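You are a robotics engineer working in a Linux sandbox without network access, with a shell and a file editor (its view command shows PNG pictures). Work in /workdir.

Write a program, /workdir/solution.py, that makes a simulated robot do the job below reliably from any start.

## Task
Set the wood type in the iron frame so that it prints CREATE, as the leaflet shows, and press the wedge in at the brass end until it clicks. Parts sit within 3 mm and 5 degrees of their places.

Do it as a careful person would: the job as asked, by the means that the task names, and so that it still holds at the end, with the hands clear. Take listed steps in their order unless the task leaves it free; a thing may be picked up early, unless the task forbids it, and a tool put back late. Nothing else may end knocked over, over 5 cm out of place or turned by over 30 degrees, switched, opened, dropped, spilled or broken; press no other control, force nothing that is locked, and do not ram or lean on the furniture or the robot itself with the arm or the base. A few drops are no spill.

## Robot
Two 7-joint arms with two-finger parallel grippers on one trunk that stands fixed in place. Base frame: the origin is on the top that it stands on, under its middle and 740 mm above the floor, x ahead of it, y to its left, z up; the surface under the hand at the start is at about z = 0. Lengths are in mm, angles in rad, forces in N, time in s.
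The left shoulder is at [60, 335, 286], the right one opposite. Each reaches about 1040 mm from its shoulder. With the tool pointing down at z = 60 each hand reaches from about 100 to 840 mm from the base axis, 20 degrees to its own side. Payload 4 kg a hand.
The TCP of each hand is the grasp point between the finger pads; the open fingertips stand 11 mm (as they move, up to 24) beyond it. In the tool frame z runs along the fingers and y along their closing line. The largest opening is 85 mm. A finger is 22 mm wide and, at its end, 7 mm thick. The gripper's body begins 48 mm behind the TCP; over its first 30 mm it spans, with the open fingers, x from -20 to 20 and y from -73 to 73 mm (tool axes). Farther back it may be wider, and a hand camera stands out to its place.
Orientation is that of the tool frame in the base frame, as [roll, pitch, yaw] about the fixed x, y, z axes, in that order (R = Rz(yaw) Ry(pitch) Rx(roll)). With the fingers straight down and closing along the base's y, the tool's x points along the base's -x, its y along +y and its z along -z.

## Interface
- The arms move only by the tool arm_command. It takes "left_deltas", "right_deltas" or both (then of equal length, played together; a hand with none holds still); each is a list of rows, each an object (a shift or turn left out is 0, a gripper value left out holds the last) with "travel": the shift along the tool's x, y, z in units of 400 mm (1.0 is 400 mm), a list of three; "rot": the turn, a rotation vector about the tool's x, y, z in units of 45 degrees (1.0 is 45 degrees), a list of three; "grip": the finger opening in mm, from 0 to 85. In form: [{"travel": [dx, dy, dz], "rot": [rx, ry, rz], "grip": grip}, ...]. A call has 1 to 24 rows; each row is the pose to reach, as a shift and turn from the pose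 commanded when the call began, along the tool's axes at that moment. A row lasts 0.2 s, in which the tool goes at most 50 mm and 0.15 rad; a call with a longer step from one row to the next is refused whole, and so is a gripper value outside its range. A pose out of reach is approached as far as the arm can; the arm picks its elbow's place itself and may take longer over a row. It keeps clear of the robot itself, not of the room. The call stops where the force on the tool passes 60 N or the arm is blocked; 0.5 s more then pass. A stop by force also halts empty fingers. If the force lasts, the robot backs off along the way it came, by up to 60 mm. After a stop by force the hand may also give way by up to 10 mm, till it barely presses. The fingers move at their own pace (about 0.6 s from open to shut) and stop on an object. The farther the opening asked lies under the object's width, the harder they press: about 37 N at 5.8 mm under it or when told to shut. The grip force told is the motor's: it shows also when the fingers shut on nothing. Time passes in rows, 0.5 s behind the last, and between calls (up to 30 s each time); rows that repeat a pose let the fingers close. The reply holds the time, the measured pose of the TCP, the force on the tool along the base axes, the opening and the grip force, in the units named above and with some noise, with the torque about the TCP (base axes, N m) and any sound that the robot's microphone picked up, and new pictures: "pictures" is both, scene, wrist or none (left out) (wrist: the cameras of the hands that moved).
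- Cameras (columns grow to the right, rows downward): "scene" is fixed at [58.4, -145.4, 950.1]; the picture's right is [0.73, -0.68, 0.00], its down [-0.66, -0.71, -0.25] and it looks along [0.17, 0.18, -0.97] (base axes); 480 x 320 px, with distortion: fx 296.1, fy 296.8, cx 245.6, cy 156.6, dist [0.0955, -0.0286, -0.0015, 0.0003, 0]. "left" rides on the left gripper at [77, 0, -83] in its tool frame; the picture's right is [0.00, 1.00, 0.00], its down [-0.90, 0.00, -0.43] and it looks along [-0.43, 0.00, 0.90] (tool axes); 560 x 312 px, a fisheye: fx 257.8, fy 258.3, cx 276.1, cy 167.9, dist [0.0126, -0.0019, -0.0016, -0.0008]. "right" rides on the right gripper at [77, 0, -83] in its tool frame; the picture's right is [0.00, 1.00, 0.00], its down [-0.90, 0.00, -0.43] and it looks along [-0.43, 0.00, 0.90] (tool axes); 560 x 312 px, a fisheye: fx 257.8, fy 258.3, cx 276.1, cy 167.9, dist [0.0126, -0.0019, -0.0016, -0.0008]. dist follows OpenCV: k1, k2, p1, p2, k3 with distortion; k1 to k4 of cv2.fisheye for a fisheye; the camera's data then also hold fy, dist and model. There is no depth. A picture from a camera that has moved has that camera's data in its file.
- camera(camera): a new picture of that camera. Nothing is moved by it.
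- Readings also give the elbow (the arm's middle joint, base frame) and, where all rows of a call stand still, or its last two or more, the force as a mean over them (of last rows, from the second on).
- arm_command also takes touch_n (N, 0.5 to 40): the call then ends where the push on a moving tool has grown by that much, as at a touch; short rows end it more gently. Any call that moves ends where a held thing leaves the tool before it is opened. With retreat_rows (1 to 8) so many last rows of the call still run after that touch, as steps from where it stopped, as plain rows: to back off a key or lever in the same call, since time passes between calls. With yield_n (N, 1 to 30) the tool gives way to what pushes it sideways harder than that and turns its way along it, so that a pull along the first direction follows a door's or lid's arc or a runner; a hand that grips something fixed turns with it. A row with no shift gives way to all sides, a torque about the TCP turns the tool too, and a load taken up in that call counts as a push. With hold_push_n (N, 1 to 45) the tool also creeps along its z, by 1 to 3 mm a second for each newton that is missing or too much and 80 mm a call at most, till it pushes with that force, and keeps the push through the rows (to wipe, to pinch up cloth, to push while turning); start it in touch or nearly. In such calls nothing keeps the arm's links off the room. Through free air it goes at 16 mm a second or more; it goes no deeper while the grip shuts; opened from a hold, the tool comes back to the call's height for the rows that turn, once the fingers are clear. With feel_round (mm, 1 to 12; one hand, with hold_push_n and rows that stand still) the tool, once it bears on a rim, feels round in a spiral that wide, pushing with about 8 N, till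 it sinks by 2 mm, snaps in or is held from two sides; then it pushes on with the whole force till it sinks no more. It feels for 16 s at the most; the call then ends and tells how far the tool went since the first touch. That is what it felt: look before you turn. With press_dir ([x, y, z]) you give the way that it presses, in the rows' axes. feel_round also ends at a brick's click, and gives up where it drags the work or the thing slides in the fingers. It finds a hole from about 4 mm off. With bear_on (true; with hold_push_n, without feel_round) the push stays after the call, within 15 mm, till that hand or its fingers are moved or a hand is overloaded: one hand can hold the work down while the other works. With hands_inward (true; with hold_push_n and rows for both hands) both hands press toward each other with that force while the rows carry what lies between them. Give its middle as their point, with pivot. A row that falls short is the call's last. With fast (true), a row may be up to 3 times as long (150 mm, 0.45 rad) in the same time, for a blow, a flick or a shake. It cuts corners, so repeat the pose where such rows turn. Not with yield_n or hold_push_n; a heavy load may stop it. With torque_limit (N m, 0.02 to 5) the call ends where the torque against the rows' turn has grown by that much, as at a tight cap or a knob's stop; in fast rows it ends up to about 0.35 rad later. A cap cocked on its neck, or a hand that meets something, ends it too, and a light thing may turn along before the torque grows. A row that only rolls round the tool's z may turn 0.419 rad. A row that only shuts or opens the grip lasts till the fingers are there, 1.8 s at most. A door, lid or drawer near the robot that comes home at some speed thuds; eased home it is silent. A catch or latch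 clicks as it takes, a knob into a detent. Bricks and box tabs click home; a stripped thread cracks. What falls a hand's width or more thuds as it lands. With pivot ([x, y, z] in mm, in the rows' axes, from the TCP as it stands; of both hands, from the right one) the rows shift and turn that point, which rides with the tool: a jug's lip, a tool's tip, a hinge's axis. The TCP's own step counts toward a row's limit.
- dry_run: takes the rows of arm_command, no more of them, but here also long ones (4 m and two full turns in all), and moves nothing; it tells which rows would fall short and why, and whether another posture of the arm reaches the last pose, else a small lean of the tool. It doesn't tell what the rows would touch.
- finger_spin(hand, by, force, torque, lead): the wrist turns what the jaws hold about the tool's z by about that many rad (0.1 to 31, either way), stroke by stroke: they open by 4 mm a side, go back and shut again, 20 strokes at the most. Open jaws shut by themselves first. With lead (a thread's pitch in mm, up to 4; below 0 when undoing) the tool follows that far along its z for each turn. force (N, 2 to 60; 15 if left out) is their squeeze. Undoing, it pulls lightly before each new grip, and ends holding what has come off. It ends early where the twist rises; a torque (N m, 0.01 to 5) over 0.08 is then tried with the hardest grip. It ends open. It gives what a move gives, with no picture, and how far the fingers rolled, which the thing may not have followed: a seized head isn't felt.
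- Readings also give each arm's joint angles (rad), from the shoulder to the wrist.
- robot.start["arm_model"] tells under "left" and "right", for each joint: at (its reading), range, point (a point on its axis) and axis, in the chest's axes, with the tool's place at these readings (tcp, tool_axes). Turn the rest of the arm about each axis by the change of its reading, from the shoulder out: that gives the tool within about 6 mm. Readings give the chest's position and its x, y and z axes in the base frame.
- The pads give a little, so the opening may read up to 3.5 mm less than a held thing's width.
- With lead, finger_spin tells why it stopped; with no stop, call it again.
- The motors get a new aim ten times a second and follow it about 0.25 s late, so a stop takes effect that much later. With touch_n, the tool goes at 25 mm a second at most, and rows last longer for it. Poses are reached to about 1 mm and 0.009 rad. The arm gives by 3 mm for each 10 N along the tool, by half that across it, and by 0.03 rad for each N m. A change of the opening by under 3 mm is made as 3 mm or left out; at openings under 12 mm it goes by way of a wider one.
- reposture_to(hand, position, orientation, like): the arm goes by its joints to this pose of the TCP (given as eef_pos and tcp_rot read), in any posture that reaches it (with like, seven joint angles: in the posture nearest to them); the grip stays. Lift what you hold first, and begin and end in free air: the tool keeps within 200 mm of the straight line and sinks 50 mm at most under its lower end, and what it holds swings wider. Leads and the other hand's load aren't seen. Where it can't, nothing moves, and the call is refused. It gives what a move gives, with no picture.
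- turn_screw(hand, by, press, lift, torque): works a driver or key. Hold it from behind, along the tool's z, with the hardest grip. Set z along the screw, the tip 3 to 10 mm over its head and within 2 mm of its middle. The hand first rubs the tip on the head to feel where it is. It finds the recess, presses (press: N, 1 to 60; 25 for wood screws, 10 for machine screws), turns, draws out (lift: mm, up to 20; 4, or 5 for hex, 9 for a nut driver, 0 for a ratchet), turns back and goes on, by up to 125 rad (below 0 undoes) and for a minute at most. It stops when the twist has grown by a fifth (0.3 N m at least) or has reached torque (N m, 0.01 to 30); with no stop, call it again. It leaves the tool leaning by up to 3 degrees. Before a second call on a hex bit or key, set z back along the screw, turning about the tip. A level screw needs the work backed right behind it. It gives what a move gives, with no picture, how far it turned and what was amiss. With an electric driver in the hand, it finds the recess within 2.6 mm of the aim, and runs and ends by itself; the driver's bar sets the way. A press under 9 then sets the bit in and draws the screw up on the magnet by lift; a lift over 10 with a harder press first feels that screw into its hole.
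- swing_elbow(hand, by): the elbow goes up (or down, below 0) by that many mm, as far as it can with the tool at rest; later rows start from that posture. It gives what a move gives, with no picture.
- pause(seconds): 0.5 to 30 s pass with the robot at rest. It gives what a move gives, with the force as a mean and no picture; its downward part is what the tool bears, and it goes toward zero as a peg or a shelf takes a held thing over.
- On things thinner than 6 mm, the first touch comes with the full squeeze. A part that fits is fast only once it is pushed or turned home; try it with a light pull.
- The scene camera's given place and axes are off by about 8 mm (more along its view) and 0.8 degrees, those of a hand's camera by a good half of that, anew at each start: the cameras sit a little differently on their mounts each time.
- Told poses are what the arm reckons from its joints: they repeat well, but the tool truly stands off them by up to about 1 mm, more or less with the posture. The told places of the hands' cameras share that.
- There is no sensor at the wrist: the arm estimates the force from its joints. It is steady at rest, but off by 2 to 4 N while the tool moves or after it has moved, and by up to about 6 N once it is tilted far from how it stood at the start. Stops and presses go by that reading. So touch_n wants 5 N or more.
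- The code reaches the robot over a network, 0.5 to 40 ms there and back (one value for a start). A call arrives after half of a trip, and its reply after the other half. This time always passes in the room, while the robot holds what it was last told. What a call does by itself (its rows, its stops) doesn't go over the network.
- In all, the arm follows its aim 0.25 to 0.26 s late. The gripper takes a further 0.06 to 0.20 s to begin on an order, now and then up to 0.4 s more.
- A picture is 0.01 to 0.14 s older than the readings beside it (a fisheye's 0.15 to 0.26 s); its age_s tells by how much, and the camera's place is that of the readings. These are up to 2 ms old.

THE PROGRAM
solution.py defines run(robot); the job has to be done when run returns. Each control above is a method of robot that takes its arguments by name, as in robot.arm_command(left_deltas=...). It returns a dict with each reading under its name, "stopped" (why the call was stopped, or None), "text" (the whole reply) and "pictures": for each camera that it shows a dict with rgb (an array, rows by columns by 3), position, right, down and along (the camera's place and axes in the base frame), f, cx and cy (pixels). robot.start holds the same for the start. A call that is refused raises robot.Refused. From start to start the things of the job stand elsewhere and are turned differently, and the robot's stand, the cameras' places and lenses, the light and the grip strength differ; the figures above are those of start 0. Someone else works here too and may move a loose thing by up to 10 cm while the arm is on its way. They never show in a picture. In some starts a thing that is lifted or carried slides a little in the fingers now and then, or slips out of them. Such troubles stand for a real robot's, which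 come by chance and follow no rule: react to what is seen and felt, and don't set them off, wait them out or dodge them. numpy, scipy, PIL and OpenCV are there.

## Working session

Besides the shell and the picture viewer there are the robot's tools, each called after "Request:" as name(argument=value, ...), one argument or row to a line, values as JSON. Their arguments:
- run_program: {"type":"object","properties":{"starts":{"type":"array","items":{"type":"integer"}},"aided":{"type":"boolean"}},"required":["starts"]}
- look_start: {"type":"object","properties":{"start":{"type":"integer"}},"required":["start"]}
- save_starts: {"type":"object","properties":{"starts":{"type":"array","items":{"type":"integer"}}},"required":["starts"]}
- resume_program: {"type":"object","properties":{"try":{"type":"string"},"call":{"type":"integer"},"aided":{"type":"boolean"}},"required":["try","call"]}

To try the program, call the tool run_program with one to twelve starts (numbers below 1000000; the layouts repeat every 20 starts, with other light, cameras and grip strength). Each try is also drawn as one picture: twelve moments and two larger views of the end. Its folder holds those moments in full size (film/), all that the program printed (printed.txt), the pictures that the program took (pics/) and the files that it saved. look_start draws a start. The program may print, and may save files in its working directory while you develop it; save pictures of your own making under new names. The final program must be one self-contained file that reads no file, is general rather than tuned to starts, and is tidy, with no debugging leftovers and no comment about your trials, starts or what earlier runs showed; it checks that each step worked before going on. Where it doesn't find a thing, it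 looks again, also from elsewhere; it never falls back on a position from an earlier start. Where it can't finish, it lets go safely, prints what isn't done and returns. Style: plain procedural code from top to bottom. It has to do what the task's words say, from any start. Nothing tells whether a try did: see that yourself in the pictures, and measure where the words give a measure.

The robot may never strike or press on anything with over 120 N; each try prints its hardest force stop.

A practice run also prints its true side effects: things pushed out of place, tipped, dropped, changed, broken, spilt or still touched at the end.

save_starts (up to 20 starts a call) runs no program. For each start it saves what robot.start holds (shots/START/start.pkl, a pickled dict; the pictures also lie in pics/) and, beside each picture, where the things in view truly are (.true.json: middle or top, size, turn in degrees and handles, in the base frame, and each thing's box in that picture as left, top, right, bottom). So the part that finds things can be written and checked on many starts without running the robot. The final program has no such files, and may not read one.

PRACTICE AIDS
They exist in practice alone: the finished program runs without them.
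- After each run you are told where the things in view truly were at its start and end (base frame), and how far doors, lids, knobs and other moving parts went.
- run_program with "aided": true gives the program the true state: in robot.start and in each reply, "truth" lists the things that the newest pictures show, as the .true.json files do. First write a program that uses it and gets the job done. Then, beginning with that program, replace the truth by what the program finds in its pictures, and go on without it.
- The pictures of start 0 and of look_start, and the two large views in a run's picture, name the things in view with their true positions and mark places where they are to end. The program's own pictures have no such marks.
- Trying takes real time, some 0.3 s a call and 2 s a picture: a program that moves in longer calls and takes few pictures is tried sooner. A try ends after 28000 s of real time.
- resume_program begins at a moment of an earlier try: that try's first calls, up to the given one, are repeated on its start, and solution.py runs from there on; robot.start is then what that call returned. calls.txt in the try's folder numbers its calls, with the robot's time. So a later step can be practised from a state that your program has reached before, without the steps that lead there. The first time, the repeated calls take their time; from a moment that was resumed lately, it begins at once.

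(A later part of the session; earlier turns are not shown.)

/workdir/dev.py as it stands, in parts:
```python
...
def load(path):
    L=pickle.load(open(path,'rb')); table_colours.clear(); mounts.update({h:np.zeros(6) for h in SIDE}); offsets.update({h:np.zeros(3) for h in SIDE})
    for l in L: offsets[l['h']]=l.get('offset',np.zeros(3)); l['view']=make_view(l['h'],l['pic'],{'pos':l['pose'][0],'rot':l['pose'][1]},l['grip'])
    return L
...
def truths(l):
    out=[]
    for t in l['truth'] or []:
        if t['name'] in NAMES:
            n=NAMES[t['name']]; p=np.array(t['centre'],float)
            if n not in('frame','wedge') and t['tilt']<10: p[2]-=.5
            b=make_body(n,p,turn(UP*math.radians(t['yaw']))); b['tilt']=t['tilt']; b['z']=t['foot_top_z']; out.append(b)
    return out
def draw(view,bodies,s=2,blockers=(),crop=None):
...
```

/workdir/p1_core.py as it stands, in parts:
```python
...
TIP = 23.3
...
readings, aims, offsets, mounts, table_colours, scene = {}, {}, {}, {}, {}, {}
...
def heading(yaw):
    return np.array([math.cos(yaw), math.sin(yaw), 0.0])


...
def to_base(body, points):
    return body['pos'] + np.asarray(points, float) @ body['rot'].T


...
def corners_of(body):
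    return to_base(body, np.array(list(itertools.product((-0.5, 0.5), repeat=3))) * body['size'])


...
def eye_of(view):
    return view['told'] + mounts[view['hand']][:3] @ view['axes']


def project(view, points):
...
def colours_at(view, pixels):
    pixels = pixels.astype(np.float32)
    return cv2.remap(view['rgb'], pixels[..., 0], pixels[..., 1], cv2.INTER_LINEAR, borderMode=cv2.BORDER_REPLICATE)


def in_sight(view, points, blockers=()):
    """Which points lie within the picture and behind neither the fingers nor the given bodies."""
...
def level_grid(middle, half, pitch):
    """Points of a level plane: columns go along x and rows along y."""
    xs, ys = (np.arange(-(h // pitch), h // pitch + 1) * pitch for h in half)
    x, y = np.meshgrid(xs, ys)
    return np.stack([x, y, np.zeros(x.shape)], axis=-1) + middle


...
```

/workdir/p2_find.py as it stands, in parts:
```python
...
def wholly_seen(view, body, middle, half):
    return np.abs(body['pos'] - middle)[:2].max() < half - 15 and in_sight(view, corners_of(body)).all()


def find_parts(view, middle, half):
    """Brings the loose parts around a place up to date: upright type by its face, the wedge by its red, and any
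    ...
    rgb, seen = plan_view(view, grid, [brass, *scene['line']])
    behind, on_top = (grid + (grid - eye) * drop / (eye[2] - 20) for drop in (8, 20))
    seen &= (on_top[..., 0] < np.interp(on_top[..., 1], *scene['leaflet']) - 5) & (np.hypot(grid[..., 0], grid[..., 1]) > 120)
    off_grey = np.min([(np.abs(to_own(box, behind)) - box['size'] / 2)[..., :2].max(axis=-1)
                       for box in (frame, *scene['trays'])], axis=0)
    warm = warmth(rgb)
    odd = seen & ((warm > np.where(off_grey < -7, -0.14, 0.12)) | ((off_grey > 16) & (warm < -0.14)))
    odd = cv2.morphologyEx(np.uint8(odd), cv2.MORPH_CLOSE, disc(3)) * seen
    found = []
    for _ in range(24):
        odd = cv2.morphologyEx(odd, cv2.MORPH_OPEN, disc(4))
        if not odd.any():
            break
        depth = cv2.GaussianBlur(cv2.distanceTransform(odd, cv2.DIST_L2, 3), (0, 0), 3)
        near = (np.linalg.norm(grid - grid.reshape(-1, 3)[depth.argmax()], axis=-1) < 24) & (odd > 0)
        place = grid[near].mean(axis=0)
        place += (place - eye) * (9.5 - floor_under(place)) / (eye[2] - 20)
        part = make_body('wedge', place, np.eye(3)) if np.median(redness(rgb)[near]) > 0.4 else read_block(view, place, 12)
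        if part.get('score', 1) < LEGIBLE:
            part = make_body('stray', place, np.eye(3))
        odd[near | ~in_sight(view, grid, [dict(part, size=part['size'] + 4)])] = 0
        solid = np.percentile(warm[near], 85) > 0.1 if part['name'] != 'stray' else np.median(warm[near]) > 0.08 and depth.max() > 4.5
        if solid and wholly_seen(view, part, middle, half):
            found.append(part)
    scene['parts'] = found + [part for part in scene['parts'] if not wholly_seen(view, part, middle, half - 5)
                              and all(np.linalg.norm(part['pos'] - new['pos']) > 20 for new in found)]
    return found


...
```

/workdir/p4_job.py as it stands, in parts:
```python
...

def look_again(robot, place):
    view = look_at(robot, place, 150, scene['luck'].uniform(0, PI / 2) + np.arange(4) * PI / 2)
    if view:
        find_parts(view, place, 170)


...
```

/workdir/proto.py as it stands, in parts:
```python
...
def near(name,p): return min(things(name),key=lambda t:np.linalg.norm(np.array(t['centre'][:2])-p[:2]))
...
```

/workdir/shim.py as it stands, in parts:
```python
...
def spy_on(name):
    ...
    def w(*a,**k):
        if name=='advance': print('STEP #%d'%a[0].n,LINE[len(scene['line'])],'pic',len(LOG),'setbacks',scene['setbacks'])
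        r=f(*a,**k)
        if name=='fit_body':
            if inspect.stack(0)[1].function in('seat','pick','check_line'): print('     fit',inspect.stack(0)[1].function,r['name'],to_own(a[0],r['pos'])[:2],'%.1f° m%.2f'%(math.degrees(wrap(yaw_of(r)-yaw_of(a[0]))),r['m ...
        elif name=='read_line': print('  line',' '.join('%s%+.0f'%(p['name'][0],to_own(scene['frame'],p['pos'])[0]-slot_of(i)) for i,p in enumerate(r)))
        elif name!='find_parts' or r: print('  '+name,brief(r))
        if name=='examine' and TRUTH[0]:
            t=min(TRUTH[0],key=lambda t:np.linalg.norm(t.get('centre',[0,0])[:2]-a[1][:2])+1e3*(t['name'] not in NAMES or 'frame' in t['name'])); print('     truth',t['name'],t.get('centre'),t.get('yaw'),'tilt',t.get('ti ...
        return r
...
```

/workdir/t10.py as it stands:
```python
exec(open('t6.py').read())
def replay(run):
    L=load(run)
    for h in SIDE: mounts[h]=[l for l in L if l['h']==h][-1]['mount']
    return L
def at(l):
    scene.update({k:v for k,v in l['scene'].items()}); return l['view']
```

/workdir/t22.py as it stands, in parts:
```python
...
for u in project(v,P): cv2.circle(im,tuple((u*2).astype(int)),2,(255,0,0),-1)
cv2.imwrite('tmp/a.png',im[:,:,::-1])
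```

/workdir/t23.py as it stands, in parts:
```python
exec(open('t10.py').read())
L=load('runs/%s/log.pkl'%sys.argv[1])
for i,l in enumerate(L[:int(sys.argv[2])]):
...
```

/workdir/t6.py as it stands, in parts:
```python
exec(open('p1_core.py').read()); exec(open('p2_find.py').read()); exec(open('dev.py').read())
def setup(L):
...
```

View /workdir/runs/015_start2/film.png

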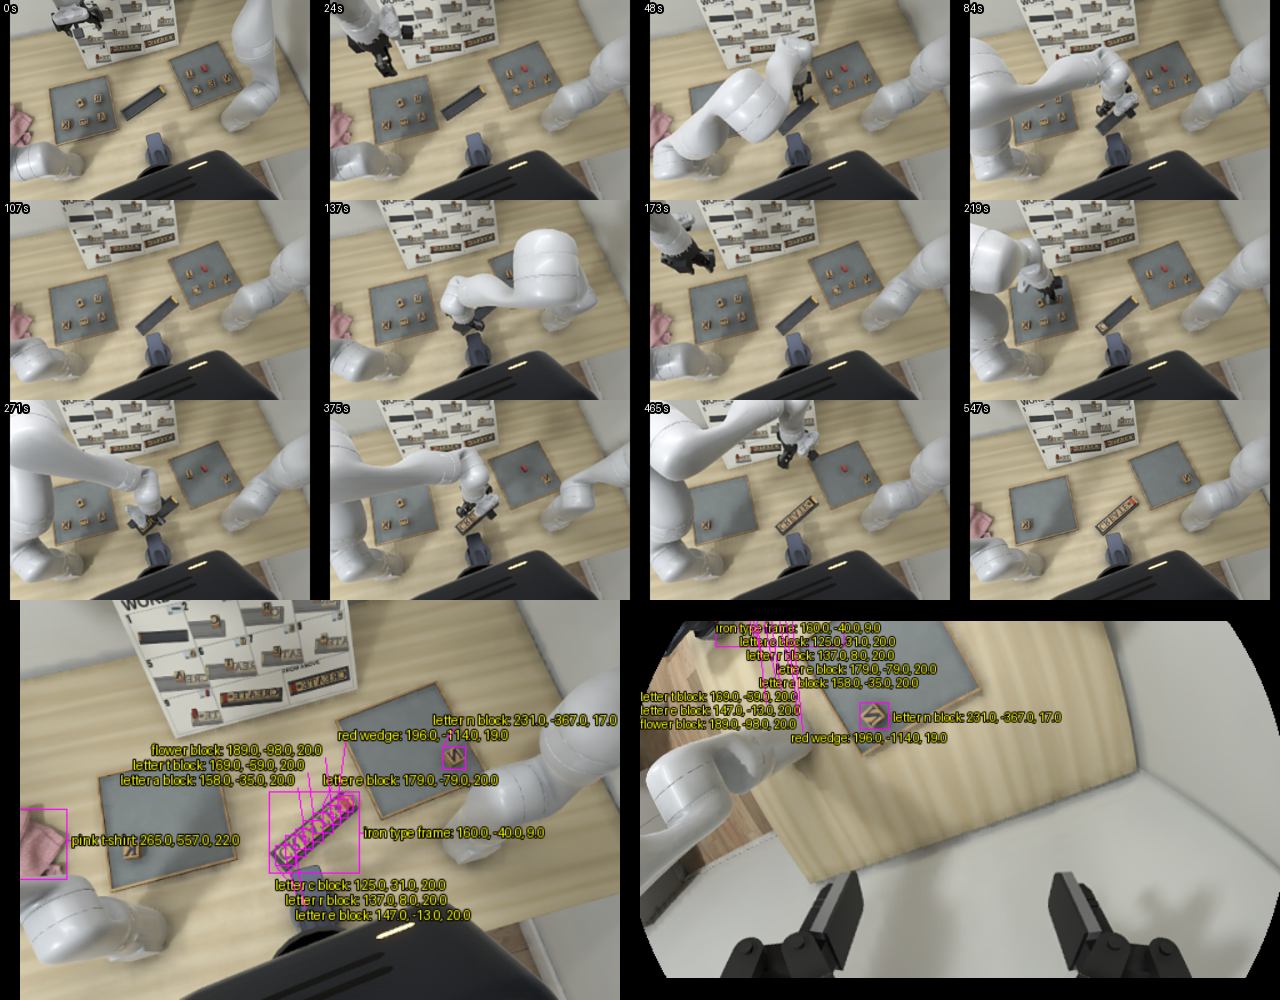

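```bash
cd /workdir && ls shots | head -30 && python - <<'E'
import json,glob
names={}
for s in range(20):
    seen={}
    for f in glob.glob(f'shots/{s}/pics/*.true.json'):
        d=json.load(open(f))
        d=d if isinstance(d,list) else d.get('things',d)
        for t in d: seen[t['name']]=t
    print(s,[(n,t.get('centre'),t.get('size'),t.get('foot_top_z')) for n,t in seen.items() if 'block' not in n and 'wedge' not in n and 'frame' not in n])
E
python - <<'E'
import pickle,glob,numpy as np
for f in sorted(glob.glob('/workdir/runs/015*/log.pkl')):
    L=pickle.load(open(f,'rb')); y,x=L[-1]['scene']['leaflet']
    print(f[14:26],[int(np.interp(k,y,x)) for k in range(-500,501,100)],[t['pos'].round().tolist() for t in L[-1]['scene']['trays']])
E
```

```text
0
1
10
11
12
13
14
15
16
17
18
19
2
3
4
5
6
7
8
9
0 [('word stamp leaflet', [549.0, -75.0, 133.0], [420.0, 193.0, 265.0], [0.0, 265.0]), ('letter tray', [295.0, 299.0, 6.0], [250.0, 250.0, 11.0], [0.0, 11.0])]
1 [('word stamp leaflet', [592.0, 105.0, 133.0], [420.0, 193.0, 265.0], [0.0, 265.0]), ('letter tray', [338.0, 341.0, 6.0], [250.0, 250.0, 11.0], [0.0, 11.0])]
2 [('word stamp leaflet', [545.0, -11.0, 133.0], [420.0, 193.0, 265.0], [0.0, 265.0]), ('letter tray', [274.0, 249.0, 6.0], [250.0, 250.0, 11.0], [0.0, 11.0])]
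3 [('word stamp leaflet', [564.0, -26.0, 133.0], [420.0, 193.0, 265.0], [0.0, 265.0]), ('letter tray', [289.0, 278.0, 6.0], [250.0, 250.0, 11.0], [0.0, 11.0])]
4 [('word stamp leaflet', [605.0, -34.0, 133.0], [420.0, 193.0, 265.0], [0.0, 265.0]), ('letter tray', [338.0, 279.0, 6.0], [250.0, 250.0, 11.0], [0.0, 11.0])]
5 [('word stamp leaflet', [611.0, 103.0, 133.0], [420.0, 193.0, 265.0], [0.0, 265.0]), ('letter tray', [339.0, 349.0, 6.0], [250.0, 250.0, 11.0], [0.0, 11.0])]
6 [('word stamp leaflet', [584.0, 39.0, 133.0], [420.0, 193.0, 265.0], [0.0, 265.0]), ('letter tray', [334.0, 343.0, 6.0], [250.0, 250.0, 11.0], [0.0, 11.0]), ('pink t-shirt', [315.0, 607.0, 22.0], None, None)]
7 [('word stamp leaflet', [612.0, 17.0, 133.0], [420.0, 193.0, 265.0], [0.0, 265.0]), ('letter tray', [333.0, 325.0, 6.0], [250.0, 250.0, 11.0], [0.0, 11.0]), ('pink t-shirt', [315.0, 607.0, 22.0], None, None)]
8 [('letter tray', [343.0, 337.0, 6.0], [250.0, 250.0, 11.0], [0.0, 11.0]), ('word stamp leaflet', [603.0, 26.0, 133.0], [420.0, 193.0, 265.0], [0.0, 265.0])]
9 [('word stamp leaflet', [546.0, -52.0, 133.0], [420.0, 193.0, 265.0], [0.0, 265.0]), ('letter tray', [290.0, 299.0, 6.0], [250.0, 250.0, 11.0], [0.0, 11.0])]
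10 [('letter tray', [336.0, 312.0, 6.0], [250.0, 250.0, 11.0], [0.0, 11.0]), ('word stamp leaflet', [611.0, 35.0, 133.0], [420.0, 193.0, 265.0], [0.0, 265.0]), ('pink t-shirt', [315.0, 607.0, 22.0], None, None)]
11 [('word stamp leaflet', [566.0, 6.0, 133.0], [420.0, 193.0, 265.0], [0.0, 265.0]), ('letter tray', [293.0, 288.0, 6.0], [250.0, 250.0, 11.0], [0.0, 11.0])]
12 [('word stamp leaflet', [561.0, -13.0, 133.0], [420.0, 193.0, 265.0], [0.0, 265.0]), ('letter tray', [293.0, 255.0, 6.0], [250.0, 250.0, 11.0], [0.0, 11.0])]
13 [('word stamp leaflet', [543.0, 46.0, 133.0], [420.0, 193.0, 265.0], [0.0, 265.0]), ('letter tray', [287.0, 285.0, 6.0], [250.0, 250.0, 11.0], [0.0, 11.0])]
14 [('word stamp leaflet', [555.0, 42.0, 133.0], [420.0, 193.0, 265.0], [0.0, 265.0]), ('letter tray', [279.0, 294.0, 6.0], [250.0, 250.0, 11.0], [0.0, 11.0])]
15 [('word stamp leaflet', [565.0, 24.0, 133.0], [420.0, 193.0, 265.0], [0.0, 265.0]), ('letter tray', [284.0, 261.0, 6.0], [250.0, 250.0, 11.0], [0.0, 11.0])]
16 [('word stamp leaflet', [613.0, 79.0, 133.0], [420.0, 193.0, 265.0], [0.0, 265.0]), ('letter tray', [330.0, 305.0, 6.0], [250.0, 250.0, 11.0], [0.0, 11.0]), ('pink t-shirt', [315.0, 607.0, 22.0], None, None)]
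17 [('word stamp leaflet', [551.0, -1.0, 133.0], [420.0, 193.0, 265.0], [0.0, 265.0]), ('letter tray', [297.0, 217.0, 6.0], [250.0, 250.0, 11.0], [0.0, 11.0])]
18 [('word stamp leaflet', [613.0, 10.0, 133.0], [420.0, 193.0, 265.0], [0.0, 265.0]), ('letter tray', [322.0, 300.0, 6.0], [250.0, 250.0, 11.0], [0.0, 11.0])]
19 [('word stamp leaflet', [556.0, 4.0, 133.0], [420.0, 193.0, 265.0], [0.0, 265.0]), ('letter tray', [286.0, 301.0, 6.0], [250.0, 250.0, 11.0], [0.0, 11.0])]
015_start0/l [714, 558, 438, 442, 450, 458, 470, 482, 682, 682, 682] [[295.0, 298.0, 6.0], [278.0, -230.0, 6.0]]
015_start1/l [750, 750, 750, 750, 510, 506, 498, 494, 494, 546, 730] [[340.0, 340.0, 6.0], [322.0, -238.0, 6.0]]
015_start16/ [750, 750, 750, 626, 518, 518, 522, 522, 522, 638, 730] [[330.0, 305.0, 6.0], [335.0, -235.0, 6.0]]
015_start2/l [706, 706, 518, 458, 454, 454, 450, 450, 606, 682, 682] [[275.0, 245.0, 6.0], [282.0, -288.0, 6.0]]
015_start4/l [750, 750, 514, 506, 510, 510, 514, 518, 730, 730, 730] [[338.0, 280.0, 6.0], [325.0, -192.0, 6.0]]
015_start6/l [750, 750, 750, 494, 494, 494, 494, 494, 494, 730, 730] [[335.0, 342.0, 6.0], [330.0, -242.0, 6.0]]
015_start7/l [750, 750, 746, 522, 522, 518, 522, 522, 566, 734, 734] [[335.0, 322.0, 6.0], [350.0, -215.0, 6.0]]
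015_start8/l [750, 750, 750, 506, 506, 506, 514, 518, 526, 734, 734] [[345.0, 335.0, 6.0], [340.0, -242.0, 6.0]]
```

```bash
cd /workdir && for s in 16 4 7 6; do echo "== $s"; grep -v swing runs/015_start$s/printed.txt | grep -n "find_parts\|STEP\|search\|pick\|examine\|truth" | head -22 | cut -c1-260; done
```

```text
== 16
4:  find_parts K(272.2 374.2 16.5 -95° s0.92) A(271.2 232.2 16.5 -85° s0.91) flower(349.7 308.3 16.5 105° s0.91) E(268.1 304.3 16.5 0° s0.87)
5:  find_parts N(265.5 -292.0 16.5 -90° s0.89) E(279.3 -223.5 16.5 -110° s0.90) T(367.3 -168.6 16.5 70° s0.91) C(290.9 -152.0 16.5 -95° s0.93) wedge(356.9 -240.6 16.5 0°)
6:STEP #127 C pic 18 setbacks 0
8:     fit pick C [0.3 0.2] 0.2° m0.82
9:  pick [ 291.2 -150.8   14.    -1.7    0. ]
16:STEP #155 R pic 21 setbacks 0
17:  find_parts K(272.0 374.2 16.5 -95° s0.90) A(271.4 232.3 16.5 -85° s0.91) E(267.9 304.0 16.5 0° s0.88) flower(349.8 308.2 16.5 105° s0.92)
18:  find_parts N(265.5 -291.9 16.5 -90° s0.90) E(279.4 -223.5 16.5 -110° s0.90) T(367.5 -168.6 16.5 70° s0.90) wedge(356.9 -241.0 16.5 0°)
19:  find_parts K(271.5 374.9 16.5 -95° s0.88) R(351.4 236.0 16.5 -100° s0.91) A(271.5 232.3 16.5 -85° s0.90) E(267.4 304.5 16.5 0° s0.92) flower(349.6 308.2 16.5 105° s0.92)
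20:  search None
22:     fit pick R [0. 0.] 0.0° m0.00
23:  pick None
25:  find_parts E(267.6 304.5 16.5 0° s0.82) A(271.6 232.4 16.5 -85° s0.87) R(419.2 246.8 16.5 -100° s0.93) flower(350.0 307.4 16.5 105° s0.93)
29:STEP #212 R pic 29 setbacks 1
30:  examine R(419.1 247.0 17.0 -99° m0.85 s0.95)
31:     truth letter r block [419.0, 246.0, 17.0] -99.0 tilt 0
33:     fit pick R [ 0.  -0.1] -0.4° m0.92
34:  pick [419.  247.5  14.    4.6   0. ]
41:STEP #270 E pic 36 setbacks 0
43:     fit pick E [ 0.  -0.3] 1.1° m0.91
44:  pick [265.1 304.2  14.   -3.1   0. ]
51:STEP #305 A pic 39 setbacks 0
== 4
4:  find_parts K(276.9 345.6 16.5 -95° s0.88) A(284.4 203.3 16.5 -80° s0.92) E(276.8 275.4 16.5 5° s0.87) flower(358.6 284.2 16.5 110° s0.92)
5:  find_parts N(261.0 -260.5 16.5 -85° s0.89) E(268.2 -190.6 16.5 -105° s0.87) T(350.4 -126.1 16.5 75° s0.90) C(272.4 -118.2 16.5 -90° s0.90) wedge(347.3 -199.8 16.5 0°)
6:STEP #110 C pic 17 setbacks 0
8:     fit pick C [-0.3  0.1] -0.9° m0.80
9:  pick [ 272.5 -117.4   14.    -1.5    0. ]
16:STEP #136 R pic 20 setbacks 0
17:  find_parts K(276.9 345.8 16.5 -95° s0.89) A(284.6 203.4 16.5 -80° s0.90) R(364.1 211.8 16.5 -95° s0.89) flower(358.7 284.5 16.5 -70° s0.92) E(276.7 275.5 16.5 5° s0.88)
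18:  search None
20:     fit pick R [0. 0.] 0.0° m0.00
21:  pick None
22:  find_parts E(277.1 275.6 16.5 5° s0.84) A(285.7 202.9 16.5 -80° s0.85) R(420.4 233.9 16.5 -95° s0.95) flower(359.1 283.6 16.5 110° s0.93)
26:STEP #169 R pic 24 setbacks 1
27:  examine R(419.6 233.9 16.9 -96° m0.83 s0.92)
28:     truth letter r block [419.0, 233.0, 17.0] -96.0 tilt 0
30:     fit pick R [ 0. -0.] 0.0° m0.86
31:  pick [419.7 234.4  14.   -1.7   0. ]
38:STEP #225 E pic 31 setbacks 0
40:     fit pick E [ 0.2 -0.2] -0.2° m0.91
41:  pick [274.8 275.1  14.    0.1   0. ]
48:STEP #251 A pic 34 setbacks 0
50:     fit pick A [-0.2 -0.4] -1.3° m0.91
51:  pick [285.2 203.5  14.   -1.4   0. ]
== 7
4:  find_parts K(269.0 386.8 16.5 -90° s0.92) A(283.5 245.4 16.5 -80° s0.93) flower(353.2 329.3 16.5 115° s0.93) E(272.2 316.6 16.5 5° s0.90)
5:  find_parts N(288.8 -284.5 16.5 -85° s0.87) E(294.6 -213.9 16.5 -105° s0.90) T(373.5 -148.1 16.5 80° s0.91) C(295.3 -142.0 16.5 -90° s0.89) wedge(372.8 -221.1 16.5 0°)
6:STEP #106 C pic 17 setbacks 0
8:     fit pick C [-0.2  0.1] 0.8° m0.81
9:  pick [ 296.3 -141.2   14.    -1.5    0. ]
16:STEP #130 R pic 20 setbacks 0
17:  find_parts K(268.9 386.8 16.5 -90° s0.92) A(283.6 245.6 16.5 -80° s0.92) flower(353.4 329.3 16.5 115° s0.93) E(272.3 316.7 16.5 10° s0.90)
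18:  find_parts N(289.0 -284.6 16.5 -85° s0.87) E(294.1 -213.6 16.5 -105° s0.87) T(373.8 -147.5 16.5 80° s0.92) wedge(373.2 -221.0 16.5 0°)
19:  find_parts K(268.8 385.8 16.5 -90° s0.90) R(363.5 257.9 16.5 -90° s0.91) A(283.9 245.3 16.5 -80° s0.91) E(271.9 316.3 16.5 5° s0.92) flower(353.4 329.2 16.5 115° s0.93)
20:  search None
22:     fit pick R [-0.5 -0. ] 0.9° m0.87
23:  pick None
24:  find_parts R(419.8 294.5 16.5 -95° s0.94) A(283.4 245.2 16.5 -80° s0.94) flower(353.5 329.0 16.5 110° s0.92) E(272.2 316.6 16.5 5° s0.88)
28:STEP #197 R pic 28 setbacks 1
29:  examine R(419.1 294.9 16.7 -94° m0.91 s0.94)
30:     truth letter r block [418.0, 294.0, 17.0] -94.0 tilt 0
33:     fit pick R [-0.  -0.1] 0.3° m0.91
34:  pick [419.  295.4  14.    1.5   0. ]
41:STEP #247 E pic 35 setbacks 0
43:     fit pick E [ 0.7 -0.4] 0.2° m0.90
44:  pick [269.3 316.8  14.    0.1   0. ]
51:STEP #279 A pic 38 setbacks 0
== 6
4:  find_parts K(272.9 407.5 16.5 -90° s0.90) A(281.6 265.9 16.5 -80° s0.92) flower(354.9 346.7 16.5 110° s0.94) E(273.3 337.9 16.5 5° s0.91)
5:  find_parts N(272.3 -317.0 16.5 -80° s0.88) E(272.8 -247.4 16.5 -100° s0.89) T(345.9 -174.7 16.5 85° s0.93) C(268.1 -175.1 16.5 -85° s0.91) wedge(351.2 -248.1 16.5 0°)
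6:STEP #104 C pic 17 setbacks 0
8:     fit pick C [-0.3  0.1] 0.0° m0.88
9:  pick [ 268.1 -174.3   14.    -1.4    0. ]
16:STEP #134 R pic 20 setbacks 0
17:  find_parts K(272.9 407.5 16.5 -90° s0.90) A(281.4 265.9 16.5 -80° s0.92) R(360.7 274.6 16.5 -95° s0.93) flower(354.6 346.7 16.5 110° s0.94) E(273.0 337.8 16.5 5° s0.91)
18:  search None
20:     fit pick R [-0.6 -0.6] -0.2° m0.90
21:  pick [361.3 275.7  14.    4.6   0. ]
28:STEP #171 E pic 24 setbacks 0
30:     fit pick E [-0. -0.] 0.0° m0.92
31:  pick [270.5 337.6  14.   -3.1   0. ]
38:STEP #204 A pic 27 setbacks 0
40:     fit pick A [ 0.1 -0.1] -1.1° m0.95
41:  pick [281.2 266.4  14.   -1.4   0. ]
48:STEP #232 T pic 30 setbacks 0
50:     fit pick T [-0.2  0.5] -1.3° m0.85
51:  pick [ 346.3 -176.5   14.    -1.7    0. ]
58:STEP #258 E pic 33 setbacks 0
60:     fit pick E [-0.  -0.2] 0.1° m0.91
61:  pick [ 273.1 -244.9   14.     1.4    0. ]
```

```bash
cd /workdir && cat > t24.py <<'E'
exec(open('t10.py').read())
ims=[]
for r in sys.argv[1:]:
    L=replay('runs/%s/log.pkl'%r)
    l=[l for l in L if l['tag'].startswith('look_at/set_type')][0]
    v=at(l); print(l['h'],l['pose'][0], [(p['name'],p['pos'].round()) for p in find_parts(v,scene['trays'][0]['pos'],190)])
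    ims.append(draw(v,truths(l),s=1))
from PIL import Image
Image.fromarray(np.vstack([np.hstack(ims[:2]),np.hstack(ims[2:4])])).save('tmp/a.png')
E
python t24.py 015_start16 015_start4 015_start7 015_start6
```

```text
left [329.7 296.7 213.6] [('K', array([272., 374.,  16.])), ('A', array([271., 232.,  16.])), ('flower', array([350., 308.,  16.])), ('E', array([268., 304.,  16.]))]
left [337.6 272.8 212.6] [('K', array([277., 346.,  16.])), ('A', array([284., 203.,  16.])), ('E', array([277., 275.,  16.])), ('flower', array([359., 284.,  16.]))]
left [335.  315.3 213.1] [('K', array([269., 387.,  16.])), ('A', array([283., 245.,  16.])), ('flower', array([353., 329.,  16.])), ('E', array([272., 317.,  16.]))]
left [334.6 335.  213.6] [('K', array([273., 408.,  16.])), ('A', array([282., 266.,  16.])), ('flower', array([355., 347.,  16.])), ('E', array([273., 338.,  16.]))]
```

View /workdir/tmp/a.png

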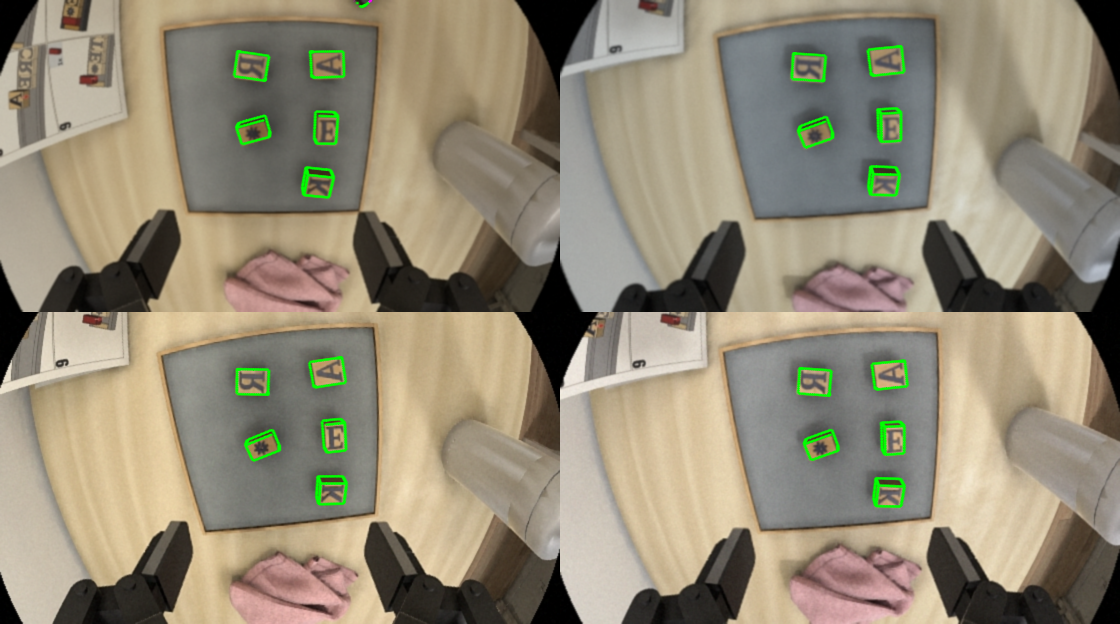

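```bash
cd /workdir && cat > t25.py <<'E'
exec(open('t10.py').read())
src=open('p2_find.py').read()
src=src.replace("        if solid and wholly_seen","        print(part['name'],part['pos'],part.get('score'),solid,depth.max(),near.sum()); DBG.append(odd.copy())\n        if solid and wholly_seen").replace("    found = []\n","    found = []; DBG.append(odd.copy()); DBG.append(np.clip(warm+.5,0,1))\n")
exec(src); DBG=[]
L=replay('runs/%s/log.pkl'%sys.argv[1])
l=[l for l in L if l['tag'].startswith('look_at/set_type')][0]
v=at(l); find_parts(v,scene['trays'][0]['pos'],190)
from PIL import Image
Image.fromarray(np.uint8(np.hstack(DBG[:4])*255)).save('tmp/a.png')
E
python t25.py 015_start6
```

```text
K [272.95 407.55  16.5 ] 0.9023579955101013 True 9.947321 657
A [281.59 265.95  16.5 ] 0.9171158671379089 True 7.951834 507
R [361.03 274.7   16.5 ] 0.9152253270149231 False 7.4891047 467
flower [354.91 346.69  16.5 ] 0.9392094016075134 True 7.1996427 439
E [273.33 337.92  16.5 ] 0.9054698944091797 True 6.988722 464
```

View /workdir/tmp/a.png

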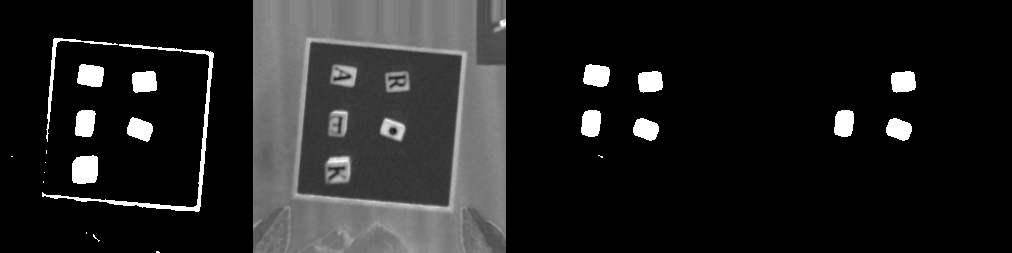

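```bash
cd /workdir && cat > t26.py <<'E'
exec(open('t10.py').read())
src=open('p2_find.py').read()
src=src.replace("        if solid and wholly_seen","        if wholly_seen(view, part, middle, half): DBG.append((part,np.percentile(warm[near],85),np.percentile(warm[near],95),np.median(warm[near]),depth.max()))\n        if solid and wholly_seen")
exec(src)
r=sys.argv[1]
L=replay(r+'/log.pkl'); out=[]
for i,l in enumerate(L):
    k=l['tag'].split('/')
    if len(k)<2 or k[1] not in('set_type','search','look_again','check_line') or 'scene' not in l or l['scene']['frame'] is None: continue
    v=at(l); DBG=[]; h=l['pose'][0][2]-TIP
    yaw=math.atan2(-l['pose'][1][0,1],l['pose'][1][1,1]); place=l['pose'][0]-(30-.2*h)*heading(yaw)
    if k[1]=='check_line' and i+1<len(L): scene['line']=L[i+1]['scene']['line']; scene['frame']=L[i+1]['scene']['frame']
    try: find_parts(v,place,{'check_line':150,'look_again':170}.get(k[1],190))
    except Exception as e: print('ERR',r,i,e); continue
    T=[t for t in truths(l) if t['name']!='frame']
    for p,a,b,c,d in DBG:
        t=min(T,key=lambda t:np.linalg.norm((t['pos']-p['pos'])[:2]),default=None); dist=np.linalg.norm((t['pos']-p['pos'])[:2]) if t else 999
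        print(r[5:],i,k[1],p['name'],'%.2f'%p.get('score',0),'%.3f %.3f %.3f %.1f'%(a,b,c,d),'TRUE' if dist<20 else 'PHANTOM',t and t['name'],t and t['tilt'],*p['pos'].round()[:2])
E
ls -d runs/01[0-5]_start* | wc -l; nproc; ls -d runs/01[0-5]_start* | xargs -P 8 -n 1 python t26.py > tmp/t26.txt 2>&1; wc -l tmp/t26.txt; grep -c ERR tmp/t26.txt; echo PHANTOMS non-stray; grep PHANTOM tmp/t26.txt | awk '$4!="stray"' | head -20; echo lowest true; grep TRUE tmp/t26.txt | awk '$4!="stray"' | sort -k6,6g | head -25
```

```text
19
2
719 tmp/t26.txt
0
PHANTOMS non-stray
check_line stray 0.00 0.647 0.709 0.586 2.8 PHANTOM R 90 148.0 8.0
lowest true
011_start0 199 015_start8 15 set_type K 0.91 0.307 0.442 0.086 10.0 TRUE K 0 292.0 410.0
014_start5 15 set_type R 0.90 0.093 0.145 -0.004 7.5 TRUE R 0 351.0 278.0
015_start7 20 search R 0.91 0.093 0.156 -0.002 7.6 TRUE R 0 363.0 258.0
011_start5 15 set_type R 0.92 0.095 0.147 0.002 7.6 TRUE R 0 351.0 278.0
015_start4 15 set_type R 0.93 0.095 0.145 0.012 7.6 TRUE R 0 364.0 212.0
015_start7 15 set_type R 0.92 0.095 0.147 0.014 7.8 TRUE R 0 363.0 258.0
015_start16 16 set_type R 0.92 0.096 0.148 0.020 7.8 TRUE R 0 351.0 236.0
015_start16 21 search R 0.92 0.096 0.151 0.014 7.8 TRUE R 0 351.0 236.0
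015_start1 15 set_type R 0.93 0.097 0.156 0.008 7.5 TRUE R 0 358.0 269.0
013_start5 15 set_type R 0.90 0.098 0.144 -0.003 7.6 TRUE R 0 351.0 278.0
015_start6 15 set_type R 0.91 0.099 0.157 -0.001 7.7 TRUE R 0 362.0 275.0
015_start4 20 search R 0.91 0.100 0.150 0.008 7.8 TRUE R 0 364.0 212.0
014_start3 15 set_type R 0.91 0.101 0.148 0.011 7.8 TRUE R 0 307.0 205.0
015_start6 20 search R 0.94 0.103 0.163 0.015 7.8 TRUE R 0 361.0 275.0
015_start8 15 set_type R 0.92 0.103 0.166 0.007 7.6 TRUE R 0 359.0 266.0
014_start12 15 set_type R 0.91 0.104 0.164 0.022 7.8 TRUE R 0 308.0 183.0
014_start12 33 look_again R 0.94 0.104 0.130 -0.005 7.9 TRUE R 0 308.0 183.0
015_start1 20 search R 0.93 0.104 0.156 0.014 7.7 TRUE R 0 358.0 269.0
015_start4 22 look_again R 0.94 0.104 0.127 0.005 7.8 TRUE R 0 420.0 234.0
015_start0 15 set_type R 0.92 0.112 0.163 0.018 7.7 TRUE R 0 319.0 231.0
015_start16 25 search R 0.91 0.112 0.283 0.010 8.2 TRUE R 0 351.0 236.0
015_start2 22 set_type R 0.90 0.116 0.156 0.025 7.6 TRUE R 0 293.0 177.0
014_start0 15 set_type R 0.91 0.118 0.166 0.030 7.5 TRUE R 0 320.0 231.0
011_start0 15 set_type R 0.93 0.120 0.166 0.029 7.6 TRUE R 0 319.0 230.0
013_start5 16 set_type C 0.89 0.124 0.142 0.021 7.2 TRUE C 0 286.0 -151.0
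```

```bash
cd /workdir && rm -f tmp/t26_*; ls -d runs/0*_start* | while read d; do [ -f $d/log.pkl ] && echo $d; done | grep "runs/01\|runs/009\|runs/008" | xargs -P 2 -I{} sh -c 'python t26.py {} > tmp/t26_$(basename {}).txt 2>/dev/null'; cat tmp/t26_* > tmp/t26.txt; wc -l tmp/t26.txt; echo PHANTOMS; grep PHANTOM tmp/t26.txt | awk '$4!="stray" || $8>0.04' | head -50; echo true strays;  grep TRUE tmp/t26.txt | awk '$4=="stray"' | sort -k8,8g | head -30; echo misnamed;  grep TRUE tmp/t26.txt | awk '$4!="stray" && ($4!=$11 || ($12>10 && $4!="wedge"))' | head; echo lowscore; grep TRUE tmp/t26.txt | awk '$4!="stray" && $4!="wedge"' | sort -k5,5g | head -8
```

```text
754 tmp/t26.txt
PHANTOMS
009_start0 12 set_type stray 0.00 0.233 0.244 0.191 2.0 PHANTOM N 0 217.0 -342.0
009_start0 15 check_line stray 0.00 0.675 0.729 0.612 2.9 PHANTOM C 0 148.0 8.0
009_start0 22 check_line stray 0.00 0.706 0.965 0.276 2.8 PHANTOM C 0 149.0 12.0
009_start0 47 look_again stray 0.00 0.555 0.615 0.493 2.9 PHANTOM C 0 151.0 10.0
009_start0 47 look_again stray 0.00 0.510 0.607 0.338 1.3 PHANTOM A 0 182.0 168.0
009_start0 48 check_line stray 0.00 0.727 0.961 0.304 2.9 PHANTOM C 0 149.0 12.0
009_start5 14 look_again stray 0.00 0.603 0.663 0.499 3.6 PHANTOM T 0 381.0 -11.0
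009_start5 15 check_line stray 0.00 0.642 0.712 0.569 3.0 PHANTOM T 0 376.0 -18.0
009_start5 27 check_line stray 0.00 0.661 0.750 0.591 3.1 PHANTOM T 0 380.0 -13.0
009_start5 35 look_again stray 0.00 0.604 0.622 0.518 2.6 PHANTOM T 0 381.0 -10.0
009_start5 36 check_line stray 0.00 0.642 0.739 0.587 3.2 PHANTOM T 0 380.0 -12.0
009_start5 44 look_again stray 0.00 0.588 0.660 0.462 3.3 PHANTOM T 0 376.0 -14.0
009_start5 45 check_line stray 0.00 0.645 0.700 0.560 3.2 PHANTOM T 0 376.0 -18.0
009_start5 50 look_again stray 0.00 0.610 0.624 0.531 2.7 PHANTOM T 0 379.0 -13.0
011_start0 19 check_line stray 0.00 0.668 0.733 0.601 2.8 PHANTOM C 0 148.0 8.0
011_start0 22 check_line stray 0.00 0.661 0.717 0.589 2.9 PHANTOM C 0 148.0 8.0
011_start0 30 check_line stray 0.00 0.748 0.971 0.285 2.9 PHANTOM R 90 149.0 11.0
011_start0 37 check_line stray 0.00 0.756 0.989 0.305 2.9 PHANTOM R 90 149.0 11.0
011_start0 44 check_line stray 0.00 0.662 0.745 0.588 2.8 PHANTOM R 90 147.0 8.0
011_start0 52 look_again stray 0.00 0.650 0.754 0.570 2.7 PHANTOM R 90 148.0 8.0
011_start0 53 check_line stray 0.00 0.744 0.943 0.288 2.8 PHANTOM R 90 149.0 11.0
011_start0 62 check_line stray 0.00 0.716 0.950 0.306 2.9 PHANTOM R 90 149.0 11.0
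011_start0 70 check_line stray 0.00 0.765 0.981 0.326 2.9 PHANTOM R 90 149.0 11.0
011_start0 78 check_line stray 0.00 0.762 0.998 0.322 2.9 PHANTOM R 90 149.0 11.0
011_start0 86 check_line stray 0.00 0.739 1.009 0.307 2.8 PHANTOM R 90 149.0 11.0
011_start0 93 look_again stray 0.00 0.575 0.588 0.506 1.3 PHANTOM R 90 153.0 20.0
011_start0 94 check_line stray 0.00 0.727 0.964 0.272 2.9 PHANTOM R 90 149.0 11.0
011_start0 100 look_again stray 0.00 0.652 0.678 0.583 2.4 PHANTOM R 90 151.0 9.0
011_start0 101 check_line stray 0.00 0.662 0.730 0.589 2.8 PHANTOM R 90 148.0 8.0
011_start0 107 look_again stray 0.00 0.583 0.601 0.492 2.5 PHANTOM R 90 150.0 8.0
011_start0 108 check_line stray 0.00 0.666 0.731 0.599 2.8 PHANTOM R 90 147.0 8.0
011_start0 118 look_again stray 0.00 0.610 0.625 0.546 2.3 PHANTOM R 90 150.0 8.0
011_start0 119 check_line stray 0.00 0.652 0.721 0.589 2.9 PHANTOM R 90 147.0 8.0
011_start0 126 look_again stray 0.00 0.592 0.616 0.491 2.6 PHANTOM R 90 150.0 8.0
011_start0 127 check_line stray 0.00 0.653 0.724 0.595 2.9 PHANTOM R 90 148.0 8.0
011_start0 133 look_again stray 0.00 0.648 0.672 0.567 2.9 PHANTOM R 90 148.0 8.0
011_start0 134 check_line stray 0.00 0.667 0.730 0.595 2.8 PHANTOM R 90 148.0 8.0
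011_start0 141 check_line stray 0.00 0.736 0.936 0.300 2.8 PHANTOM R 90 149.0 11.0
011_start0 144 search stray 0.00 0.567 0.660 0.493 2.6 PHANTOM R 90 149.0 10.0
011_start0 144 search stray 0.00 0.528 0.600 0.318 1.4 PHANTOM A 0 185.0 166.0
011_start0 152 look_again stray 0.00 0.456 0.486 0.396 2.0 PHANTOM R 90 150.0 7.0
011_start0 153 check_line stray 0.00 0.718 0.919 0.260 2.6 PHANTOM R 90 147.0 7.0
011_start0 156 search stray 0.00 0.567 0.673 0.504 2.6 PHANTOM R 90 149.0 10.0
011_start0 156 search stray 0.00 0.486 0.533 0.279 1.4 PHANTOM A 0 186.0 166.0
011_start0 162 look_again stray 0.00 0.592 0.611 0.497 2.5 PHANTOM R 90 150.0 8.0
011_start0 163 check_line stray 0.00 0.654 0.725 0.587 2.8 PHANTOM R 90 148.0 7.0
011_start0 172 check_line stray 0.00 0.750 0.976 0.302 2.9 PHANTOM R 90 149.0 11.0
011_start0 180 check_line stray 0.00 0.671 0.740 0.593 2.7 PHANTOM R 90 147.0 8.0
011_start0 188 check_line stray 0.00 0.715 0.964 0.281 2.8 PHANTOM R 90 148.0 11.0
011_start0 199 check_line stray 0.00 0.647 0.709 0.586 2.8 PHANTOM R 90 148.0 8.0
true strays
011_start0 21 look_again stray 0.00 0.178 0.209 0.143 7.7 TRUE R 90 333.0 260.0
011_start0 144 search stray 0.00 0.229 0.287 0.202 7.6 TRUE R 90 208.0 93.0
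013_start5 85 look_again stray 0.00 0.224 0.245 0.207 6.9 TRUE C 90 256.0 -25.0
011_start0 140 look_again stray 0.00 0.247 0.263 0.216 5.8 TRUE R 90 212.0 93.0
015_start8 27 look_again stray 0.00 0.271 0.470 0.221 6.5 TRUE C 90 306.0 -54.0
011_start0 156 search stray 0.00 0.361 0.402 0.223 7.0 TRUE R 90 209.0 95.0
011_start0 187 look_again stray 0.00 0.255 0.277 0.225 7.1 TRUE R 90 273.0 95.0
011_start0 171 look_again stray 0.00 0.318 0.389 0.227 7.1 TRUE R 90 211.0 93.0
011_start0 243 check_line stray 0.00 0.268 0.322 0.227 7.8 TRUE R 180 336.0 37.0
011_start0 61 look_again stray 0.00 0.278 0.330 0.230 5.9 TRUE R 90 209.0 97.0
011_start0 69 look_again stray 0.00 0.278 0.356 0.233 5.7 TRUE R 90 212.0 93.0
011_start0 100 look_again stray 0.00 0.270 0.347 0.234 6.7 TRUE R 90 210.0 92.0
011_start0 85 look_again stray 0.00 0.265 0.292 0.235 6.4 TRUE R 90 209.0 95.0
011_start0 36 look_again stray 0.00 0.280 0.358 0.236 6.3 TRUE R 90 270.0 111.0
011_start0 77 look_again stray 0.00 0.272 0.320 0.237 6.3 TRUE R 90 211.0 95.0
011_start0 118 look_again stray 0.00 0.314 0.387 0.238 7.2 TRUE R 90 212.0 95.0
011_start0 162 look_again stray 0.00 0.267 0.308 0.239 6.2 TRUE R 90 212.0 91.0
011_start0 133 look_again stray 0.00 0.282 0.302 0.240 6.4 TRUE R 90 203.0 93.0
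013_start5 76 look_again stray 0.00 0.272 0.306 0.240 6.4 TRUE C 180 249.0 -20.0
011_start0 226 look_again stray 0.00 0.273 0.378 0.243 5.9 TRUE R 90 274.0 90.0
011_start0 198 look_again stray 0.00 0.282 0.300 0.245 7.4 TRUE R 90 272.0 92.0
011_start0 93 look_again stray 0.00 0.298 0.348 0.248 7.1 TRUE R 90 210.0 93.0
011_start0 29 look_again stray 0.00 0.362 0.418 0.249 7.2 TRUE R 90 272.0 113.0
011_start0 251 look_again stray 0.00 0.286 0.391 0.250 7.8 TRUE R 180 328.0 50.0
011_start0 207 check_line stray 0.00 0.380 0.428 0.251 9.1 TRUE R 90 272.0 102.0
011_start0 152 look_again stray 0.00 0.339 0.395 0.252 6.9 TRUE R 90 213.0 91.0
011_start0 269 search stray 0.00 0.301 0.436 0.252 7.5 TRUE R 180 331.0 51.0
011_start0 327 look_again stray 0.00 0.294 0.336 0.253 7.5 TRUE R 180 330.0 52.0
013_start5 30 look_again stray 0.00 0.285 0.373 0.253 5.4 TRUE C 90 249.0 -30.0
011_start0 337 look_again stray 0.00 0.281 0.294 0.255 8.1 TRUE R 180 335.0 52.0
misnamed
lowscore
013_start5 76 look_again T 0.81 0.354 0.392 0.196 8.3 TRUE T 0 363.0 -166.0
015_start16 27 look_again E 0.81 0.404 0.450 0.110 9.1 TRUE E 0 268.0 304.0
011_start0 155 search N 0.84 0.293 0.332 0.175 10.5 TRUE N 0 214.0 -297.0
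011_start0 340 search N 0.84 0.305 0.341 0.185 10.4 TRUE N 0 215.0 -297.0
014_start0 16 set_type N 0.84 0.303 0.341 0.179 10.5 TRUE N 0 214.0 -296.0
014_start3 15 set_type E 0.84 0.187 0.237 0.047 7.2 TRUE E 0 229.0 278.0
015_start4 22 look_again E 0.84 0.302 0.345 0.060 9.2 TRUE E 0 277.0 276.0
009_start5 12 set_type N 0.85 0.278 0.309 0.164 10.3 TRUE N 0 266.0 -291.0
```

```bash
cd /workdir && cat > t27.py <<'E'
exec(open('t10.py').read())
ims=[]
for r in ['015_start0','015_start6','015_start2','015_start7']:
    L=replay('runs/%s/log.pkl'%r); c=[]
    for l in L:
        for t in truths(l):
            if t['name']=='flower' and in_sight(l['view'],corners_of(t)).all(): c.append((np.linalg.norm(eye_of(l['view'])-t['pos']),len(c),l,t))
    row=[]
    for d,_,l,t in sorted(c)[:5]:
        g=to_base(t,level_grid([0,0,11.5],(24,24),.2))
        row.append(np.clip(colours_at(l['view'],project(l['view'],g))*table_colours[l['h']],0,255).astype(np.uint8)[::-1])
    ims.append(np.hstack(row))
from PIL import Image
Image.fromarray(np.vstack(ims)).save('tmp/a.png')
E
python t27.py; cat start0/pics/000_scene.true.json 2>/dev/null | head -c 1500; ls start0/pics shots/0/pics
```

```text
shots/0/pics:
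000_left.json
000_left.png
000_left.true.json
000_right.json
000_right.png
000_right.true.json
000_scene.json
000_scene.png
000_scene.true.json

start0/pics:
000_left.json
000_left.png
000_right.json
000_right.png
000_scene.json
000_scene.png
```

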